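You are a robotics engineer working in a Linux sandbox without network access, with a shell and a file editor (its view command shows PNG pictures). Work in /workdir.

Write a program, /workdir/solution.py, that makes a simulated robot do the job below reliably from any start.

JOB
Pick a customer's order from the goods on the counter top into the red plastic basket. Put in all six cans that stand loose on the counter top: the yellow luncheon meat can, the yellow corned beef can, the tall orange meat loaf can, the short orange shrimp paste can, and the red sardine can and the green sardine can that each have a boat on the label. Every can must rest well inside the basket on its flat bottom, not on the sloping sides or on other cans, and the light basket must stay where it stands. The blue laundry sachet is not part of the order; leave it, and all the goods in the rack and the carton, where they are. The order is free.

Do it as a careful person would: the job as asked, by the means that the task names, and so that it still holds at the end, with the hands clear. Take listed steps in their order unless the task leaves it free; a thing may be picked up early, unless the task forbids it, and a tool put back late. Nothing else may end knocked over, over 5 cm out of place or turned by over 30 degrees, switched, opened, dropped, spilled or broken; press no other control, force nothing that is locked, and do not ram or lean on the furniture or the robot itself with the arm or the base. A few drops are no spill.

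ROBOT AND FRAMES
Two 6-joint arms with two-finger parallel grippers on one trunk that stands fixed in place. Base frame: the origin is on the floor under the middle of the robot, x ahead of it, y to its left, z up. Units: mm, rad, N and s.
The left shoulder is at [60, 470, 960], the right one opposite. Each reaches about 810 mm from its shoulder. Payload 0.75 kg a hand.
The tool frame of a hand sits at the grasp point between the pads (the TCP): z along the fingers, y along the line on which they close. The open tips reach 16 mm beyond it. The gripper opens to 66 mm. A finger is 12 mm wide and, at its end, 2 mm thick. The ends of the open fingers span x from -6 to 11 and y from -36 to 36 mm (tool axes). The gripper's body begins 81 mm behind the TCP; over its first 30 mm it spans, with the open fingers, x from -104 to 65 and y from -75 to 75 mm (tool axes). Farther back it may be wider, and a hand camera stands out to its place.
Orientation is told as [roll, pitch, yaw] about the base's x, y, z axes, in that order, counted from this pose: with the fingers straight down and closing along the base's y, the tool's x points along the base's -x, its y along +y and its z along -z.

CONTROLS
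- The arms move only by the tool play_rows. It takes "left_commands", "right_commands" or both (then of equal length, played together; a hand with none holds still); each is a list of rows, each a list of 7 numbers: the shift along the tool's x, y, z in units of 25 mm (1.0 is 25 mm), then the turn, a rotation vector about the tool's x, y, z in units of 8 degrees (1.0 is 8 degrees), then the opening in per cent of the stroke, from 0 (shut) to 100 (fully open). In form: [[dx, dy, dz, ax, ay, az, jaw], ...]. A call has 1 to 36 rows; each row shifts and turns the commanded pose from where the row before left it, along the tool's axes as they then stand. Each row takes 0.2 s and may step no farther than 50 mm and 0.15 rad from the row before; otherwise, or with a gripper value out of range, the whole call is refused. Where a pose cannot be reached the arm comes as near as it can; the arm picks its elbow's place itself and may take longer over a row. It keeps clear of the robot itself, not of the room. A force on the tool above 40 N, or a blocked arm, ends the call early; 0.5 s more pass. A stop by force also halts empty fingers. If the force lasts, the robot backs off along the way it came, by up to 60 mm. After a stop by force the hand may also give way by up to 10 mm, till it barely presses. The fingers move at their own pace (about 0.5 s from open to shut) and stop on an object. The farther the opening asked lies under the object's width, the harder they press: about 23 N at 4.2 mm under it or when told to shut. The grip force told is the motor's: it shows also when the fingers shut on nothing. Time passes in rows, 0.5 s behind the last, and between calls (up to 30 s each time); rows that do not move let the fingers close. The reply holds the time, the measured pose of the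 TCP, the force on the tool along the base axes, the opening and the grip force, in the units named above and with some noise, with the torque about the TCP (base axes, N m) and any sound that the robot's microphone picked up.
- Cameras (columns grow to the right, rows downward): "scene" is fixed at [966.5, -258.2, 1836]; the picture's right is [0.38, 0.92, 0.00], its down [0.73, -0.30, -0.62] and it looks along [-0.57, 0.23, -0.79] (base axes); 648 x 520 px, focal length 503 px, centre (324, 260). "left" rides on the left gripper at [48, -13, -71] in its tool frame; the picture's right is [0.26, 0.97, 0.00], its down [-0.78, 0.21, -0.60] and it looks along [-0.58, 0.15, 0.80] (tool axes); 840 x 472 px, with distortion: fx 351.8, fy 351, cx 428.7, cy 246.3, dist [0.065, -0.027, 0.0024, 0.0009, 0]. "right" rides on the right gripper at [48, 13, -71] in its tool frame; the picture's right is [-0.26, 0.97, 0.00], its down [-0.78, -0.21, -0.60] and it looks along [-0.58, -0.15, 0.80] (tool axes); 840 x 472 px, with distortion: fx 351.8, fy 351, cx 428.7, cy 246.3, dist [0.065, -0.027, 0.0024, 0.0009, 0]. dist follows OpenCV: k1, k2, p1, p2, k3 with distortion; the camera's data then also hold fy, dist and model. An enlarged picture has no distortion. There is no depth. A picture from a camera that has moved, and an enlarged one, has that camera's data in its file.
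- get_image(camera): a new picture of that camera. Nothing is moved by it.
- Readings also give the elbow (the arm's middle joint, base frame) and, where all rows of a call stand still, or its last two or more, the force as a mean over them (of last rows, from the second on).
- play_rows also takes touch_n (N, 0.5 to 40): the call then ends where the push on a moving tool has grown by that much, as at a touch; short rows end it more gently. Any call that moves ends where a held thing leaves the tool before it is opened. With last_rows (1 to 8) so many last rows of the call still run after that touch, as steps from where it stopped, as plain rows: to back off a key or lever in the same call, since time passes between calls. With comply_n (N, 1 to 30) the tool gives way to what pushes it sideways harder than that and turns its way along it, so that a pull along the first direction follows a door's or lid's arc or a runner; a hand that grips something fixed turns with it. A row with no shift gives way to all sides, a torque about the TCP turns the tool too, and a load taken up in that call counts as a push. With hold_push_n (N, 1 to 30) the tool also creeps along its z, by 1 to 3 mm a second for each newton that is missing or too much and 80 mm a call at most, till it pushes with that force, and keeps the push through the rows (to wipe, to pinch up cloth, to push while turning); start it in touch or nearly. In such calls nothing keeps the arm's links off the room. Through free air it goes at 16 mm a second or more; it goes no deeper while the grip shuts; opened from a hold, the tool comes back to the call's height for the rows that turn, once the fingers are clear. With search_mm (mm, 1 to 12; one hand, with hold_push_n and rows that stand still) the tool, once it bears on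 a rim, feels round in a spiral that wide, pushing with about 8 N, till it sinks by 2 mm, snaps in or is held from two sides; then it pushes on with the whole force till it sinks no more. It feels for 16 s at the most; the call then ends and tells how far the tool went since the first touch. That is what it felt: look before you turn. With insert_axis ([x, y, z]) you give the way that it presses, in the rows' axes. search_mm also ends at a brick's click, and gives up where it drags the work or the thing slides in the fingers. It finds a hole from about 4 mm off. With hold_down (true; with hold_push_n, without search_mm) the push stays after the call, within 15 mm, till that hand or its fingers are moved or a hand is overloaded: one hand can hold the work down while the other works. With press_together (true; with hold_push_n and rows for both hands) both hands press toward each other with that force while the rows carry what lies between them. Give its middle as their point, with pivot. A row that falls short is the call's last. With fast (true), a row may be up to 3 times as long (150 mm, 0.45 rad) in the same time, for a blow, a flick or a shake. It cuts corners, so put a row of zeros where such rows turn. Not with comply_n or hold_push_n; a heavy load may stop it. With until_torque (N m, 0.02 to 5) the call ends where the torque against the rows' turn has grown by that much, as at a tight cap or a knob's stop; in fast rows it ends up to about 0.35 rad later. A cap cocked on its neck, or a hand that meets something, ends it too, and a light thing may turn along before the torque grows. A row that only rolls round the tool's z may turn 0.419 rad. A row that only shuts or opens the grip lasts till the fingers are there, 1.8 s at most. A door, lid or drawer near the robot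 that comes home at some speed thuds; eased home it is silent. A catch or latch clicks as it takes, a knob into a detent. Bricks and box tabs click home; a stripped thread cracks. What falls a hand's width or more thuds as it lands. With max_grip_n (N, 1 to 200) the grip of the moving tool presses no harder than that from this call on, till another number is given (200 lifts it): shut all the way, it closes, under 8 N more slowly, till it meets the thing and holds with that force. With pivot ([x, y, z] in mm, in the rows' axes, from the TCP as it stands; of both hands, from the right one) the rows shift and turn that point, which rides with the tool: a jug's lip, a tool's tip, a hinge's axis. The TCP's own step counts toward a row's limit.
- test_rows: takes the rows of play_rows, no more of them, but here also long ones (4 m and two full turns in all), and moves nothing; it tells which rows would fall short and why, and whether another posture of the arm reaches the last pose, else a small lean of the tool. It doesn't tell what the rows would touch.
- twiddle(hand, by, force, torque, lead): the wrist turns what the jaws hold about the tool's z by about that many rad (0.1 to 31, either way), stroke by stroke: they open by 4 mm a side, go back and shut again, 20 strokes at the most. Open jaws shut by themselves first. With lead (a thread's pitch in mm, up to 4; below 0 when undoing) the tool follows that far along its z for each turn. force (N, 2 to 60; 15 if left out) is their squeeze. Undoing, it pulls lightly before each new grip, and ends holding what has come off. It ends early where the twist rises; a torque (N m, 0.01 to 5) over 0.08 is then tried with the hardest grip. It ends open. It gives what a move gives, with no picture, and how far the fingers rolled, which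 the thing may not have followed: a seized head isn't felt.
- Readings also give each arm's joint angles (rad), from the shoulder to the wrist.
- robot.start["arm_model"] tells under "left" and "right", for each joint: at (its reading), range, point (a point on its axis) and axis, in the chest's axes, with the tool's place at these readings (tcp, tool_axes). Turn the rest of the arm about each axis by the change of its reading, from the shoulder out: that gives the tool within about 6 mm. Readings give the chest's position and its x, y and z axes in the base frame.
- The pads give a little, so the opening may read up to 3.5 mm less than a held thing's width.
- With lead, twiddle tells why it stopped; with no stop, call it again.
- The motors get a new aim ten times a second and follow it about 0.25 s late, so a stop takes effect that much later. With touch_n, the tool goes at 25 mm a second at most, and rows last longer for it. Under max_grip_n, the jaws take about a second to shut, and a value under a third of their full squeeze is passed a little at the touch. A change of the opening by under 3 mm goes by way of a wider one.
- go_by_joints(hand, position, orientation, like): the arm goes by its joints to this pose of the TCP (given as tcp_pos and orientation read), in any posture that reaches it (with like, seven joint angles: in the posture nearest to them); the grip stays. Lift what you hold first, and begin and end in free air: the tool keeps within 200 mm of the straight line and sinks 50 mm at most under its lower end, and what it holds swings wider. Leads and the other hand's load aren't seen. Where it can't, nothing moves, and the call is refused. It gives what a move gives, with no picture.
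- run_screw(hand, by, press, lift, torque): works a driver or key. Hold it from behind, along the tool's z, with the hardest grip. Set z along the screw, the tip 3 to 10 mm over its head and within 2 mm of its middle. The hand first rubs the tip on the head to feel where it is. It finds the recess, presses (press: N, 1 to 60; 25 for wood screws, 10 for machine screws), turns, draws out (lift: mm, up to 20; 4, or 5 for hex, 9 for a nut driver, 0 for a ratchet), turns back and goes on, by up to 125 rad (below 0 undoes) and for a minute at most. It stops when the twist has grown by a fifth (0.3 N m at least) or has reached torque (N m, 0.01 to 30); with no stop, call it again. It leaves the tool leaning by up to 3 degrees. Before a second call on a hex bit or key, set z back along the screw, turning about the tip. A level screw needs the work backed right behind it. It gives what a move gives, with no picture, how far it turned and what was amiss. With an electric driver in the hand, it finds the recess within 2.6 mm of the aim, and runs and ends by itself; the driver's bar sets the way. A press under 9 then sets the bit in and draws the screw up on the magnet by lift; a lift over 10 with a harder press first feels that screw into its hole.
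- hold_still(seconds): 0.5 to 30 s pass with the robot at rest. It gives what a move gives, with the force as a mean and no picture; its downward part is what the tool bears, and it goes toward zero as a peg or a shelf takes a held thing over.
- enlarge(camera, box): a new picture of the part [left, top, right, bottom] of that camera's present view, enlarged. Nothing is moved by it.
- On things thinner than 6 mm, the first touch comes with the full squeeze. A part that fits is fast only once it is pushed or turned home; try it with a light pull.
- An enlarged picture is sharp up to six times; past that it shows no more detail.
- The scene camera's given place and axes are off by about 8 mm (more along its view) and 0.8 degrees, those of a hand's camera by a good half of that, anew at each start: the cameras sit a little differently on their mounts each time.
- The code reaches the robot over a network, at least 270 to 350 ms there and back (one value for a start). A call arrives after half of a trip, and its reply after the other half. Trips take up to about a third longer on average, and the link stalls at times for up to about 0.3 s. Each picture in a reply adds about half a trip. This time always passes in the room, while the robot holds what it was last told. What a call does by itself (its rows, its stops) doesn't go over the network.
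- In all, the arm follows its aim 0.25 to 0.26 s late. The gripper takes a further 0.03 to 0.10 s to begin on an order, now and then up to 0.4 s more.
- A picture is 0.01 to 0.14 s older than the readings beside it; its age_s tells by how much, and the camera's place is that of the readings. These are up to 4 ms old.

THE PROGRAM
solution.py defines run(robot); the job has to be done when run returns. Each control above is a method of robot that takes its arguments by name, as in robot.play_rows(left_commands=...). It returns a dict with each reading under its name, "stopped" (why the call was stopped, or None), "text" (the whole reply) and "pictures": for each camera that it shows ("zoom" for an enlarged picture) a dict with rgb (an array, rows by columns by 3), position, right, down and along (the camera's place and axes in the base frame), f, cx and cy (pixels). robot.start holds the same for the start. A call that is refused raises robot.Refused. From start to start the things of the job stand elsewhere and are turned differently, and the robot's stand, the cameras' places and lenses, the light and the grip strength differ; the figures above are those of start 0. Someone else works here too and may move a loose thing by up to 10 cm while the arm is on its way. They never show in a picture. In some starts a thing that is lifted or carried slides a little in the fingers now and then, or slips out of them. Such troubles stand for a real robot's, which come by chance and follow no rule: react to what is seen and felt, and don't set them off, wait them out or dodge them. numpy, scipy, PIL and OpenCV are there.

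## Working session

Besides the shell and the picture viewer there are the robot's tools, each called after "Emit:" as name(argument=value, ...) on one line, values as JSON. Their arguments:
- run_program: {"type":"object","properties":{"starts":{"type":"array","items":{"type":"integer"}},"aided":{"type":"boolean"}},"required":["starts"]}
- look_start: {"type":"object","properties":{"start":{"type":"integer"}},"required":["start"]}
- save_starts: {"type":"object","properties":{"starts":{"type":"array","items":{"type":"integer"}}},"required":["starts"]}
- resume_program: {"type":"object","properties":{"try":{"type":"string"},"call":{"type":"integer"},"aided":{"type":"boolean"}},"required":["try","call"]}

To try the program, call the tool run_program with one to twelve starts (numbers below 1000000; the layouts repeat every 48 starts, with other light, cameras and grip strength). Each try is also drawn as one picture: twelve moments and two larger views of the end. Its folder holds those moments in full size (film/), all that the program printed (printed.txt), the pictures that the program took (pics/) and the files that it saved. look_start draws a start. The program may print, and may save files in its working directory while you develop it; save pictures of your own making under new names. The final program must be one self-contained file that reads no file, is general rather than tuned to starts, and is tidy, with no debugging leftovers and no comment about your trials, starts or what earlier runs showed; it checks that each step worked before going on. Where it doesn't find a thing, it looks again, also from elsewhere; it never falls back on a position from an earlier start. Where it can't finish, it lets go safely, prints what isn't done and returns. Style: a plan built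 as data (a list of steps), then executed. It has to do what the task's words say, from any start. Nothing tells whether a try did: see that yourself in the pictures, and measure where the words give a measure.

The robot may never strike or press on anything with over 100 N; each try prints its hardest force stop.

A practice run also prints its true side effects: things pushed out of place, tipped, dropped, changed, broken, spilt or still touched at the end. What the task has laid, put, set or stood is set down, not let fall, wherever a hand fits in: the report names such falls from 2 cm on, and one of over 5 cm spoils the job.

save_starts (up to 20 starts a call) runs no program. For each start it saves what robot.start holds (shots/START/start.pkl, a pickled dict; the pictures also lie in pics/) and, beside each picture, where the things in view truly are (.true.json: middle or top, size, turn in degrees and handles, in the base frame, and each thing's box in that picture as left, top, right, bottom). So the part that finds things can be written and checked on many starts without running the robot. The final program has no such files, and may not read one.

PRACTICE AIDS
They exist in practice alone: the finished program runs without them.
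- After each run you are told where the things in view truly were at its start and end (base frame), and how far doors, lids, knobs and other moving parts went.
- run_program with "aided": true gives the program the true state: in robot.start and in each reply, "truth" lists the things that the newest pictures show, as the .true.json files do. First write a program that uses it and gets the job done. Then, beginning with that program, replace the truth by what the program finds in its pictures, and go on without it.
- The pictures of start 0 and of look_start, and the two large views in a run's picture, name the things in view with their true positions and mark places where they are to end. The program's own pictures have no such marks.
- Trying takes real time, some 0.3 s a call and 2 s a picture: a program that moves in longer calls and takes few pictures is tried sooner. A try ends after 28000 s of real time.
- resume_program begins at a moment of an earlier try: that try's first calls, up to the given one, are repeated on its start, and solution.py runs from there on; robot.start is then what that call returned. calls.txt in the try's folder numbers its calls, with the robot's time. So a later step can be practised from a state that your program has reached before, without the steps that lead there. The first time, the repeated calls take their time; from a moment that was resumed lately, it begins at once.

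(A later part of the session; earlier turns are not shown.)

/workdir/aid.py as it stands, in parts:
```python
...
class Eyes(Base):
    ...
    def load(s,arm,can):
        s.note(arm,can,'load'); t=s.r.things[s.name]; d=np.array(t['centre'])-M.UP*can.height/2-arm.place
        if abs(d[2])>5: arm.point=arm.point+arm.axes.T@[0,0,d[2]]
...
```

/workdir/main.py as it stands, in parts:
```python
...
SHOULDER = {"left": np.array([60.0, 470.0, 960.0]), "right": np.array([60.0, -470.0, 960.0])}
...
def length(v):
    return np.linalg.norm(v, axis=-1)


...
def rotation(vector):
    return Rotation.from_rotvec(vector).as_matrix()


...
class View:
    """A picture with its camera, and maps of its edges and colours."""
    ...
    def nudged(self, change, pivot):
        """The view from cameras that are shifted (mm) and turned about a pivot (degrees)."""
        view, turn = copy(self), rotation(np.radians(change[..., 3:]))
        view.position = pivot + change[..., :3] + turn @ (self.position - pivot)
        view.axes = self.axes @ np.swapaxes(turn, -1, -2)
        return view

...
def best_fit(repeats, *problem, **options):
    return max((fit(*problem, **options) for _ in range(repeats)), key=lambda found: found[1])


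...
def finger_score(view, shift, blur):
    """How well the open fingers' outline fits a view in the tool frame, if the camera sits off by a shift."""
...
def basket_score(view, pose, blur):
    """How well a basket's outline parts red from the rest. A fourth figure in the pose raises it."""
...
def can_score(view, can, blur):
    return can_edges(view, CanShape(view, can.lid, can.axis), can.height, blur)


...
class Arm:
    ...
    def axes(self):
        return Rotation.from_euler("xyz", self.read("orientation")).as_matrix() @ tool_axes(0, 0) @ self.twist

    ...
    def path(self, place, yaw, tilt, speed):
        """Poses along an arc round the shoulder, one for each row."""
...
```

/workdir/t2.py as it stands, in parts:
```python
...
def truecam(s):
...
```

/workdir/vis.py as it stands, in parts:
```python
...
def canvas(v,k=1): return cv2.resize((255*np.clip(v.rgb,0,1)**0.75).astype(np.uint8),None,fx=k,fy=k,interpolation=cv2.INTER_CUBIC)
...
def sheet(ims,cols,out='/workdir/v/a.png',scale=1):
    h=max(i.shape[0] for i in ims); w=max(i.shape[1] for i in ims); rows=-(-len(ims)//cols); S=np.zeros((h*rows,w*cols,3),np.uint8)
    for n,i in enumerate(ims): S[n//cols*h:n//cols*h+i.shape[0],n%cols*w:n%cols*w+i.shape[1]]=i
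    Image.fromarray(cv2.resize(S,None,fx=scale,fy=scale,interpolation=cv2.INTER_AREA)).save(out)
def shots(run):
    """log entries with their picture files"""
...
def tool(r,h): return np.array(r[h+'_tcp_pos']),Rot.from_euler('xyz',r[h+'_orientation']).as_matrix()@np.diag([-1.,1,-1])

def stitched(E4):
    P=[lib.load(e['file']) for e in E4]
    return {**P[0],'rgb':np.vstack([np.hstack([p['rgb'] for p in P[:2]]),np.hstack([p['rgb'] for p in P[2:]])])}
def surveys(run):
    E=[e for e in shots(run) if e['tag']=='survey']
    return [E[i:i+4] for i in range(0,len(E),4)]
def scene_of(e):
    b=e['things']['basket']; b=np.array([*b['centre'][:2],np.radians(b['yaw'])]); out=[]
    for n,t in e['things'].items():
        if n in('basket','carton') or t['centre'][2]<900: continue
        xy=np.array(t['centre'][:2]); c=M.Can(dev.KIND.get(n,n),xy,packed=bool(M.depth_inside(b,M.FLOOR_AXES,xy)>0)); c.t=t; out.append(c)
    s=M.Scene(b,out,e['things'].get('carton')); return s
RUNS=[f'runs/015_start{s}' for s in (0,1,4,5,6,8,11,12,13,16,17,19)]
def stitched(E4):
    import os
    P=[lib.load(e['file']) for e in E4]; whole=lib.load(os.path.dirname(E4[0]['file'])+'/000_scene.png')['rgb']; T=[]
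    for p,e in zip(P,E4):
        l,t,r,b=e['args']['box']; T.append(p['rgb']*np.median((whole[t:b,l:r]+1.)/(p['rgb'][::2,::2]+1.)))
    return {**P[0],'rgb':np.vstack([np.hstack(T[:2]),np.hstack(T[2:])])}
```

View /workdir/v/a.png

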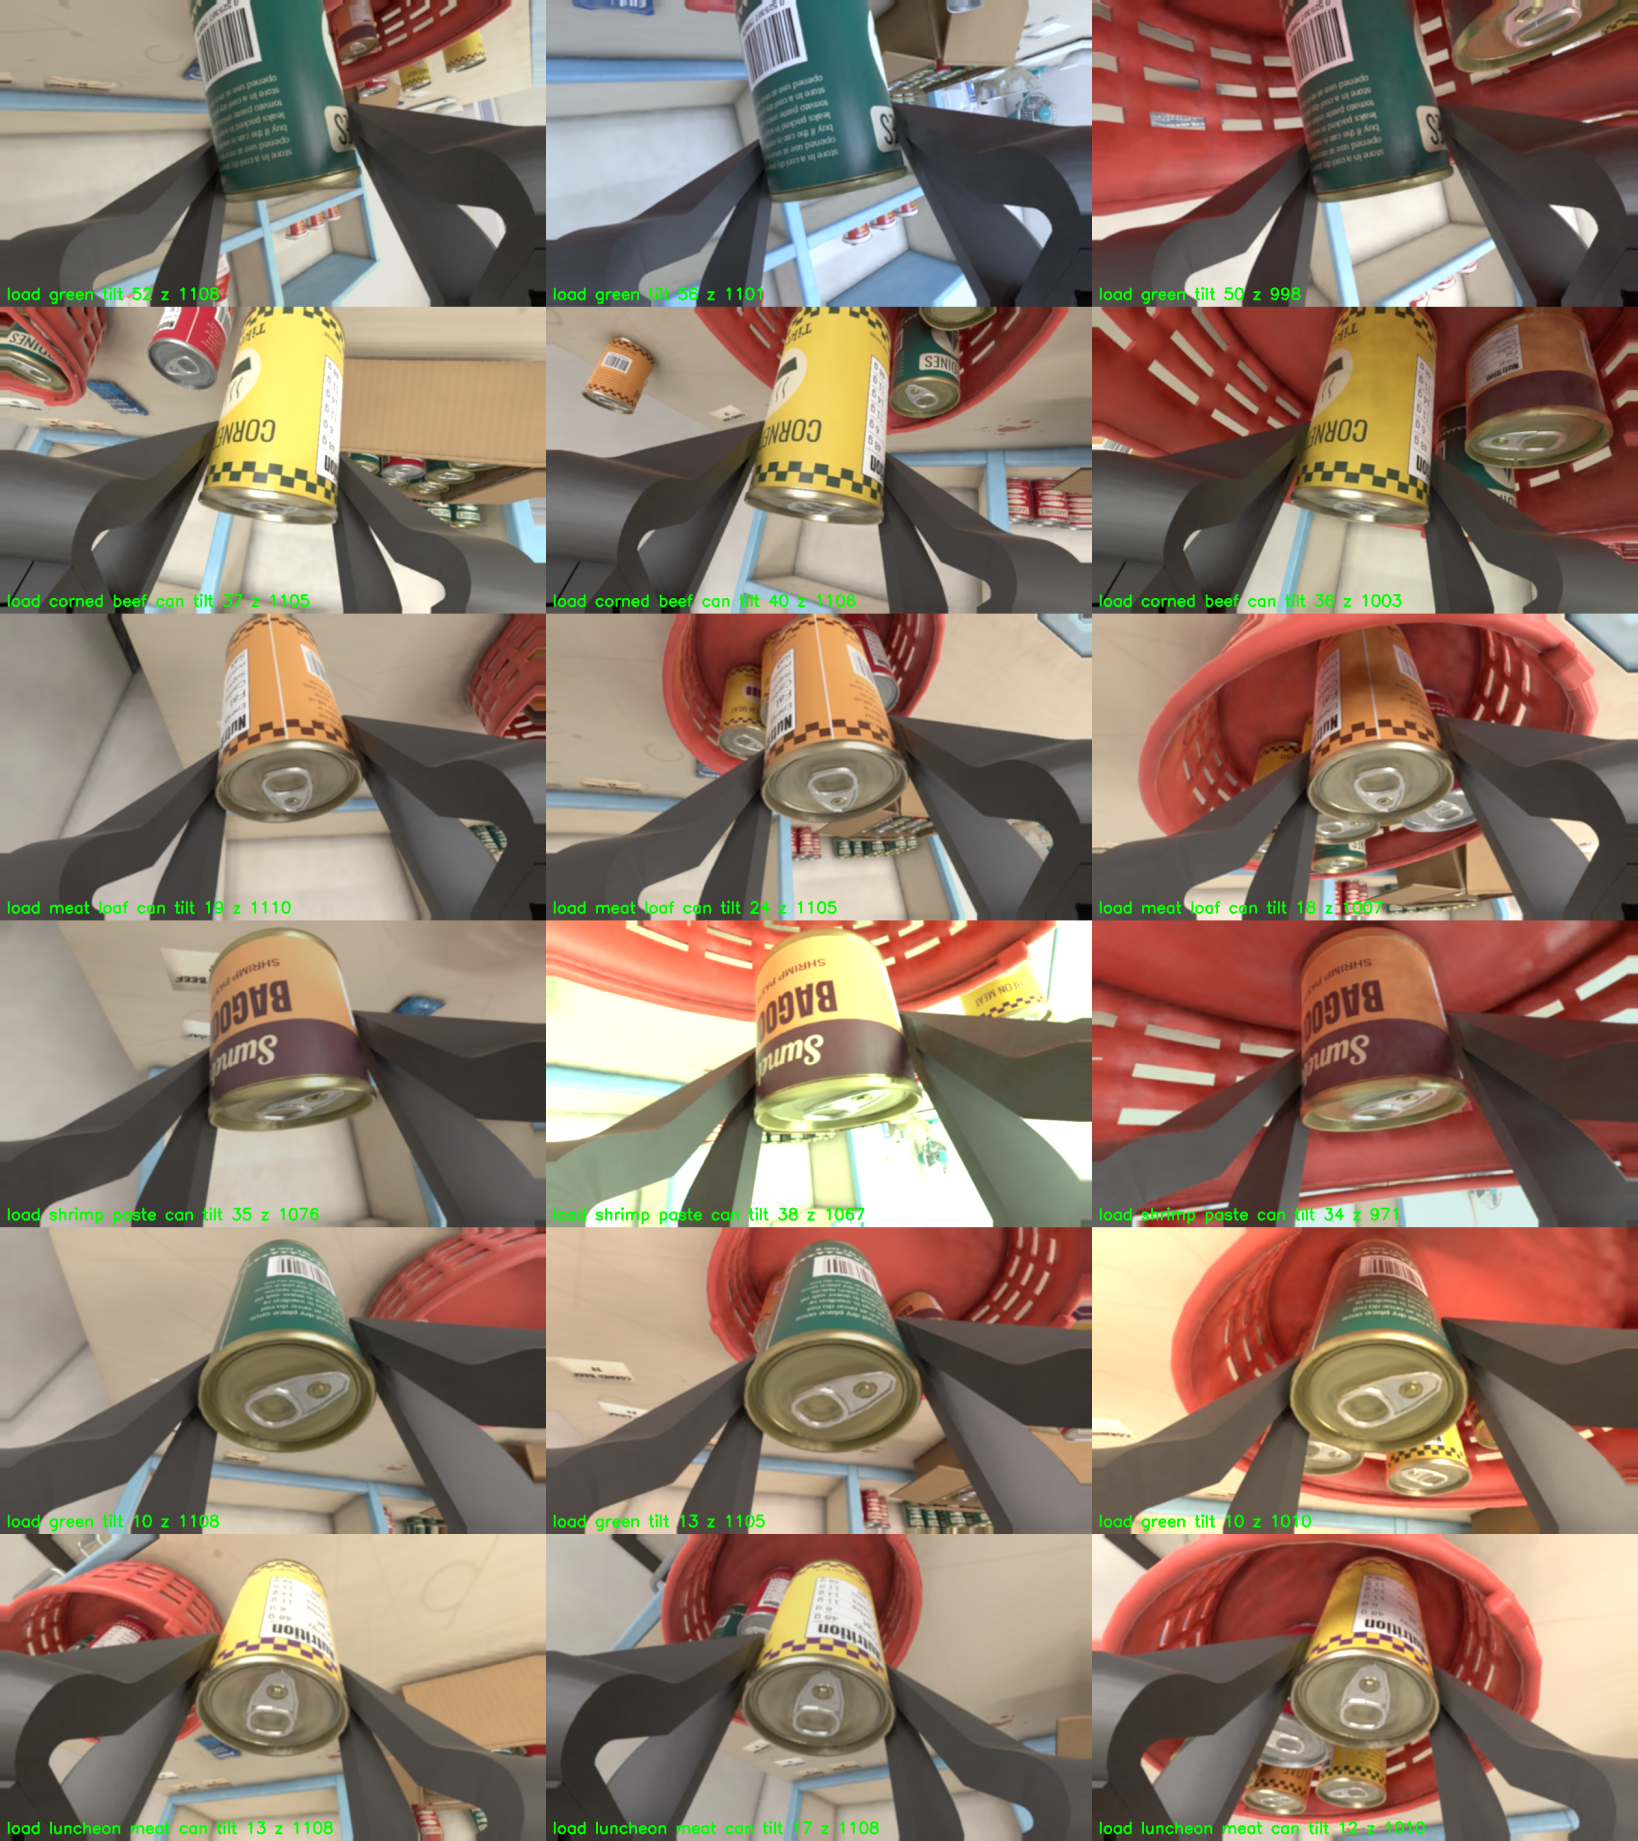

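```bash
cd /workdir && cat >> vis.py <<'E'
import os
def mounts(run):
    f=f'/workdir/{run}/mounts.pkl'
    if not os.path.exists(f):
        s=int(run.split('start')[1]); S=pickle.load(open(f'/workdir/shots/{s%48}/start.pkl','rb')); out={}
        for h in M.HANDS:
            v=M.View(S['pictures'][h]); p,T=tool(S,h); v.position=(v.position-p)@T; v.axes=v.axes@T
            sh,sc=M.best_fit(3,lambda t,b:M.finger_score(v,t,b),np.zeros(3),[6,6,6],3.5,rng); out[h]=(v.position+sh,v.axes,sh,sc)
        pickle.dump(out,open(f,'wb'))
    return pickle.load(open(f,'rb'))
def handview(run,e,twist=np.eye(3),**k):
    h=list(e['pics'])[0]; v=M.View(lib.load(e['file']),**k); p,T=tool(e['reply'],h); T=T@twist; m=mounts(run)[h]
    v.position,v.axes=p+T@m[0],m[1]@T.T; return h,v,p,T
E
cat > t/reg.py <<'E'
import sys,time,re; sys.path.insert(0,'/workdir')
from vis import *
def planes(v):
    g=cv2.cvtColor(v.rgb,cv2.COLOR_RGB2Lab)*np.float32([1,1.5,1.5])
    d=((cv2.Scharr(g,-1,1,0)+1j*cv2.Scharr(g,-1,0,1))**2).sum(-1)/16
    s=cv2.GaussianBlur(d.real,(0,0),2.5)+1j*cv2.GaussianBlur(d.imag,(0,0),2.5); tot=cv2.GaussianBlur(abs(d),(0,0),2.5)
    ok=(abs(s)>0.93*tot)&(abs(d)>60)
    val=v.rgb.max(-1); sat=1-v.rgb.min(-1)/(val+1e-6)
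    ok&=cv2.dilate((((val<0.42)&(sat<0.2))|(v.maps['red',0]>.3)).astype(np.uint8),np.ones((9,9)))==0
    ok[:6]=ok[-6:]=False; ok[:,:6]=ok[:,-6:]=False
    r,c=np.nonzero(ok); a=np.angle(s[r,c])/2; l=np.c_[np.cos(a),np.sin(a),-c*np.cos(a)-r*np.sin(a)]
    n=l@v.lens@v.axes; return n/M.length(n)[:,None],ok
def manhattan(v):
    n,ok=planes(v); w=np.zeros(3)
    for sig in (5,4,3,2,2,1.5,1.5,1,1,1,1,.8,.8,.8):
        m=n@M.rotation(w).T; k=abs(m).argmin(1); r=m[np.arange(len(m)),k]; J=np.cross(m,np.eye(3)[k]); W=1/(1+(r/np.radians(sig))**2)**2
        w=w-np.linalg.solve((J.T*W)@J+1e-1*np.eye(3),(J.T*W)@r)
    return np.degrees(w),ok,np.bincount(k,W,3)
if __name__=='__main__':
  ims=[]
  for run in RUNS[int(sys.argv[1])::2]:
    down={'left':[],'right':[]}
    for l in open(run+'/notes.txt'):
        if l.startswith('MOVE'): h='left' if ' left ' in l else 'right'; b='True' in l
        m=re.match(r'\s+down \d+ err \[(.*?)\] true-read \[(.*?)\]',l)
        if m and b: down[h].append([float(x) for x in m[2].split()])
    for e in shots(run):
        if e['tag']!='calibrate': continue
        h,v,p,T=handview(run,e); S=scene_of(e)
        def sc(q,b):
            w=v.nudged(q,p); return 2*M.basket_score(w,S.basket,b)+sum(M.can_score(w,c,b) for c in S.cans)
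        q,s=M.best_fit(4,sc,np.zeros(6),[6,6,4,3,3,3],2,rng,rounds=25)
        w,ok,cnt=manhattan(v); v2=v.nudged(np.r_[0,0,0,w],p)
        q2,s2=M.best_fit(2,lambda q,b:M.basket_score(v2.nudged(np.c_[q,q*0],p),S.basket,b),np.zeros(3),[10,10,6],2,rng)
        print(run[9:],h[0],'mount %.2f'%mounts(run)[h][3],'obj',q,'%.2f'%s,'| lines',q2,w,'%.2f'%s2,cnt.round(),'| down',np.mean(down[h],0) if down[h] else '')
        im=canvas(v); im[ok]=(0,255,0); ims.append(im)
  sheet(ims,3,scale=.7,out='/workdir/v/s%s.png'%sys.argv[1])
E
python3 t/reg.py 0 > v/o0 2>&1 & python3 t/reg.py 1 > v/o1 2>&1; wait; cat v/o0 v/o1
```

```text
start0 l mount 1.75 obj [-0.2 -6.3  3.6 -1.1 -1.9 -0.8] 2.38 | lines [-1.6 -5.2  1.3] [-1.5 -2.4 -0.9] 0.63 [ 919. 3435. 1959.] | down [-1.6 -4.2 -0.2]
start0 r mount 1.61 obj [ 0.1  3.1  3.8  1.7  1.6 -1.8] 2.15 | lines [-0.5  2.9  2.8] [ 1.6  1.2 -1.6] 0.54 [ 599. 5116. 3353.] | down [-1.3  1.4  0.6]
start4 l mount 1.73 obj [ 1.8  6.1 -2.3  0.   2.7  0.9] 2.98 | lines [ 1.4  6.  -3. ] [-0.   2.5  0.9] 0.68 [1042. 3387. 2761.] | down [2.2 7.5 1.1]
start4 r mount 1.54 obj [-0.6  4.6  4.   1.2 -1.  -1.9] 2.30 | lines [-2.5  3.8  2.4] [ 1.3 -1.5 -1.8] 0.61 [ 923. 4778. 2719.] | down [-2.5  6.9  1.7]
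start6 l mount 1.67 obj [-0.4  3.7 -1.2 -0.3  2.9  1.5] 2.46 | lines [-1.   4.  -2.2] [-0.5  2.7  1.5] 0.63 [ 386. 4329.  965.] | down 
start6 r mount 1.67 obj [ 2.5  2.1 -0.7 -1.8  0.2 -0.9] 2.48 | lines [ 0.4  0.4 -2.8] [-1.7 -0.4 -0.8] 0.50 [ 858. 3155. 1647.] | down 
start11 l mount 1.70 obj [ 0.8  1.5 -0.9  0.9  0.6  1.7] 1.93 | lines [ 0.9  2.5 -1.3] [0.5 0.7 1.9] 0.60 [ 247. 3880. 1606.] | down [-0.1  4.   0.5]
start11 r mount 1.89 obj [ 0.2  3.7  1.4 -1.  -2.7  2.9] 2.19 | lines [ 1.4  5.4 -1.6] [-0.9 -3.2  3.1] 0.49 [ 479. 4452. 2519.] | down 
start13 l mount 1.90 obj [-0.7 -2.8  3.5 -1.8 -0.4 -0.7] 3.07 | lines [-1.4 -1.5  1.9] [-2.  -0.9 -1.1] 0.56 [ 417.  985. 2443.] | down [-1.4 -3.4  1.6]
start13 r mount 1.70 obj [ 2.1  1.2  0.4 -0.5 -0.1 -3.7] 2.67 | lines [2.1 0.3 0.4] [-0.4 -0.1 -3.3] 0.58 [ 740. 1980.  946.] | down [ 0.  -0.4  0.1]
start17 l mount 1.69 obj [ 3.7 -2.   0.5  2.3 -3.1 -0.3] 3.29 | lines [ 3.1 -2.   0.1] [ 2.2 -3.3 -0.2] 0.59 [ 490. 2133. 3116.] | down [-1.8 -4.2  0.6]
start17 r mount 1.79 obj [ 3.5 -0.8 -1.2 -1.3  0.6 -2.1] 2.84 | lines [ 3.  -1.4 -2. ] [-1.2  0.3 -2. ] 0.57 [ 366. 2207. 1215.] | down [-0.7 -1.8 -0.5]
start1 l mount 1.50 obj [-2.5  0.9  2.3 -3.5  1.7 -0.3] 2.16 | lines [-2.6  0.1  1.9] [-3.3  1.6 -0. ] 0.58 [ 398. 4004. 1916.] | down [-0.3  2.1  0.7]
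start1 r mount 1.73 obj [-0.5  3.4  3.5  0.8  0.4 -1.3] 3.43 | lines [-0.3  5.2  2. ] [ 0.7  0.1 -1.2] 0.57 [ 466. 5875. 2763.] | down 
start5 l mount 1.77 obj [ 3.5 -0.7  1.   1.5 -2.5 -0.4] 3.20 | lines [ 1.9 -0.7 -0.8] [ 1.3 -3.  -0.3] 0.63 [1084. 3547. 3044.] | down [-3.7 -3.2  2.2]
start5 r mount 1.56 obj [ 0.8  1.4  2.4  0.8 -0.7 -0.3] 2.25 | lines [-1.   2.7  0.7] [ 0.8 -1.3 -0.5] 0.60 [ 783. 4825. 3030.] | down [-0.9  3.5  1. ]
start8 l mount 1.61 obj [ 4.7  5.7 -0.1  0.4  2.7 -0.6] 2.47 | lines [ 4.2  6.5 -1.3] [ 0.2  2.4 -0.8] 0.70 [ 457. 2252. 2128.] | down [ 3.9  5.6 -0.4]
start8 r mount 1.63 obj [ 2.1  0.4 -2.5 -2.4 -0.6 -0.2] 2.02 | lines [ 0.6  1.  -3. ] [-2.4 -0.9 -0.6] 0.63 [ 569. 1747. 1081.] | down [ 0.7 -1.6 -1.3]
start12 l mount 1.89 obj [ 0.4 -2.7 -0.9  0.4 -0.8 -2.5] 1.71 | lines [-1.  -1.5 -2.3] [ 0.  -1.2 -2.5] 0.62 [ 350. 3527. 1977.] | down [-1.3 -0.3  0.1]
start12 r mount 1.65 obj [ 1.6  2.1 -0.8 -1.1 -1.2 -1. ] 1.60 | lines [ 0.4  2.6 -1.5] [-1.2 -1.5 -1.1] 0.60 [ 471. 2425.  903.] | down [-1.7  2.8  0.7]
start16 l mount 1.78 obj [ 2.5 -9.2  4.2  1.7 -5.4 -0.1] 2.30 | lines [ 0.5 -9.9  2.4] [ 1.7 -6.1 -0. ] 0.56 [ 537. 4045. 3734.] | down 
start16 r mount 1.41 obj [-0.6 -8.9 -2.7  1.9  2.9 -3.9] 1.82 | lines [ 1.  -6.4 -1.3] [ 1.3  3.3 -3.9] 0.62 [ 511. 2458. 1462.] | down [ 2.6 -5.9 -0.5]
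start19 l mount 1.62 obj [ 3.9  3.4  0.3  3.1 -1.  -4.7] 1.78 | lines [ 3.   4.7 -1.3] [ 2.8 -1.4 -4.8] 0.59 [ 556. 3584. 2035.] | down [1.1 2.3 1. ]
start19 r mount 1.68 obj [ 9.5 -6.9 -4.1 -3.7  1.4  0.2] 2.30 | lines [ 7.5 -7.  -5.4] [-3.9  0.8  0.3] 0.58 [ 515. 2975. 2512.] | down [ 5.3 -5.3  5.4]
```

```bash
cd /workdir && python3 - <<'E'
import sys; sys.path.insert(0,'/workdir'); sys.path.insert(0,'/workdir/t')
from vis import *
import t2, reg
for run in RUNS+['runs/012_start10','runs/012_start14','runs/008_start2','runs/008_start9']:
    L=pickle.load(open(run+'/log.pkl','rb')); last={}; r={}
    for e in L:
        r={**r,**e['reply']}
        for n,t in list(e['things'].items())+[('sachet',e.get('sachet'))]:
            if n=='carton' or t is None: continue
            c=np.array(t['centre'])
            if n in last and M.length(c-last[n])>12 and 'left_tcp_pos' in r and min(M.length(np.array(r[h+'_tcp_pos'])-c) for h in M.HANDS)>130 and abs(c[2]-last[n][2])<5: print(run,e['n'],e['tag'],n,last[n],c)
            last[n]=c
for run in RUNS:
    s=int(run.split('start')[1]); v=M.View(stitched(surveys(run)[0])); R,t,q,_=t2.truecam(s); T=scene_of(surveys(run)[0][-1])
    v0=v.nudged(np.zeros(6),v.position); v0.axes,v0.position=R,t
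    q,sc=M.best_fit(2,lambda q,b:sum(M.can_score(v0.nudged(q,v0.position),c,b) for c in T.cans),np.zeros(6),[4,4,4,.2,.2,.2],1,rng,rounds=25); R=v0.nudged(q,v0.position).axes
    w,ok,cnt=reg.manhattan(v); print(s,'true',np.degrees(Rot.from_matrix(R.T@v.axes).as_rotvec()),'lines',w,cnt.round())
E
```

```text
runs/015_start19 239 trouble meat loaf can meat loaf can [529.  61. 950.] [511.  68. 950.]
runs/012_start10 23 lid10 shrimp paste can shrimp paste can [ 484. -142.  947.] [ 430. -135.  947.]
runs/008_start9 140 down corned beef can green [460.  34. 950.] [450.  48. 950.]
0 true [-0.1 -0.3 -0.4] lines [ 0.1 -0.1 -0.3] [ 3860. 16205.  6434.]
1 true [ 0.3 -0.3  0.4] lines [ 0.6 -0.   0.3] [ 2133. 10383.  3272.]
4 true [-0.4 -0.4  0.7] lines [-0.5 -0.2  0.7] [1993. 3182. 1523.]
5 true [-0.  -0.2  0.3] lines [ 0.  -0.2  0.2] [2498. 6949.  906.]
6 true [ 0.5 -0.  -0.6] lines [ 0.6  0.4 -0.4] [ 3624. 17937.  4772.]
8 true [-0.2 -0.4 -0.3] lines [-0.5 -0.1 -0.2] [2329. 8232. 2308.]
11 true [ 0.3  0.5 -0.4] lines [ 0.   0.5 -0.7] [ 3023. 11261.  7814.]
12 true [-0.3 -0.4 -0.2] lines [ 0.1 -0.  -0.4] [ 4636. 12476.  3414.]
13 true [ 0.4  0.5 -0.1] lines [-0.2  0.7  0.2] [3120. 3446. 2034.]
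16 true [-0.5  0.1 -0.2] lines [-0.3  0.5 -0.3] [4296. 9175. 4430.]
17 true [-0.  -0.5 -0.2] lines [-0.1 -0.3 -0.3] [  957. 15383.  7914.]
19 true [-0.3  0.1 -0.2] lines [-0.1  0.3 -0. ] [ 3353. 18189.  4374.]
```

```bash
cd /workdir && python3 - <<'E'
import sys; sys.path.insert(0,'/workdir')
from vis import *
rows=[]
for run in RUNS:
    L=pickle.load(open(run+'/log.pkl','rb')); prev=None
    for e in L:
        if e['call']!='play_rows': continue
        h='left' if 'left_commands' in e['args'] else 'right'; r=e['reply']; p,T=tool(r,h); span=M.length(p-200*T[:,2]-M.SHOULDER[h]); F=np.array(r[h+'_contact_force'])
        rows.append((span,M.length(F),bool(r['stopped'] and 'force' in r['stopped'])))
        if rows[-1][2]: print(run[9:],e['n'],h[0],p.round(),'span %.0f'%span,'tilt %.0f'%-np.degrees(r[h+'_orientation'][1]),'F',F,'w',r[h+'_grip_width'],len(e['args'][h+'_commands']),r['stopped'][:17],'prev',prev.round())
        prev=p
R=np.array(rows)
for a,b in ((0,500),(500,560),(560,575),(575,585),(585,590),(590,595),(595,600),(600,610)):
    k=(R[:,0]>=a)&(R[:,0]<b); print(a,b,k.sum(),np.percentile(R[k,1],[50,90,100]) if k.any() else '',R[k,2].sum())
E
```

```text
start0 118 r [ 524.   40. 1084.] span 590 tilt 52 F [-22.4 -27.1 -13.3] w 52.8 4 stopped in row 3  prev [ 528.   40. 1093.]
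start4 61 r [ 578.   22. 1010.] span 588 tilt 51 F [-17.5 -16.3  -9.7] w 52.4 6 stopped in row 6  prev [ 579.   22. 1062.]
start4 63 r [ 577.   21. 1008.] span 586 tilt 51 F [-22.2 -21.9  -8.4] w 52.4 1 stopped in row 1  prev [ 578.   22. 1010.]
start5 33 r [548.  64. 995.] span 591 tilt 51 F [-18.2 -22.   -7.5] w 52.5 6 stopped in row 6  prev [ 547.   66. 1030.]
start5 63 l [ 589.   16. 1042.] span 588 tilt 51 F [-23.1  23.8 -11.1] w 51.7 6 stopped in row 5  prev [ 588.   14. 1059.]
start5 65 l [ 589.   17. 1028.] span 583 tilt 51 F [-23.   24.7  -9.3] w 51.7 4 stopped in row 4  prev [ 589.   16. 1042.]
start5 75 l [ 595.   18. 1083.] span 593 tilt 55 F [-4.3  5.6 -0.9] w 59.4 2 stopped in row 2  prev [ 596.   17. 1074.]
start5 126 l [ 483.   58. 1069.] span 590 tilt 27 F [ 14.1 -12.3   8.8] w 52.8 4 stopped in row 4  prev [ 481.   59. 1099.]
start11 82 l [ 446.  -40. 1102.] span 591 tilt 40 F [-18.6  27.3 -17.4] w 53.1 14 stopped in row 4  prev [ 435.  -55. 1109.]
start11 84 l [ 449.  -33. 1097.] span 588 tilt 39 F [-18.9  27.4 -16.3] w 53.1 24 stopped in row 3  prev [ 446.  -40. 1102.]
start19 32 l [ 587.   90. 1062.] span 590 tilt 46 F [ 8.3 -9.   4.3] w 52.6 4 stopped in row 4  prev [ 582.   90. 1095.]
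start19 88 l [ 435. -105. 1007.] span 593 tilt 52 F [-14.   32.4  -6. ] w 65.6 8 stopped in row 5  prev [ 433. -108.  968.]
start19 90 l [ 435. -103. 1024.] span 591 tilt 55 F [ 3.  -9.2  6. ] w 65.6 7 stopped in row 4  prev [ 435. -105. 1007.]
start19 261 l [ 567.   41. 1004.] span 592 tilt 34 F [-16.3  15.9  -8.5] w 52.9 6 stopped in row 3  prev [ 568.   39. 1013.]
0 500 633 [11.2 15.4 24.6] 0.0
500 560 330 [19.8 27.3 35.3] 0.0
560 575 180 [25.6 31.  36.3] 0.0
575 585 129 [29.7 35.  39.1] 1.0
585 590 72 [29.2 36.6 39.7] 6.0
590 595 156 [27.6 35.6 38.7] 7.0
595 600 52 [10.3 36.  39.7] 0.0
600 610 7 [ 8.2 14.5 17.4] 0.0
```

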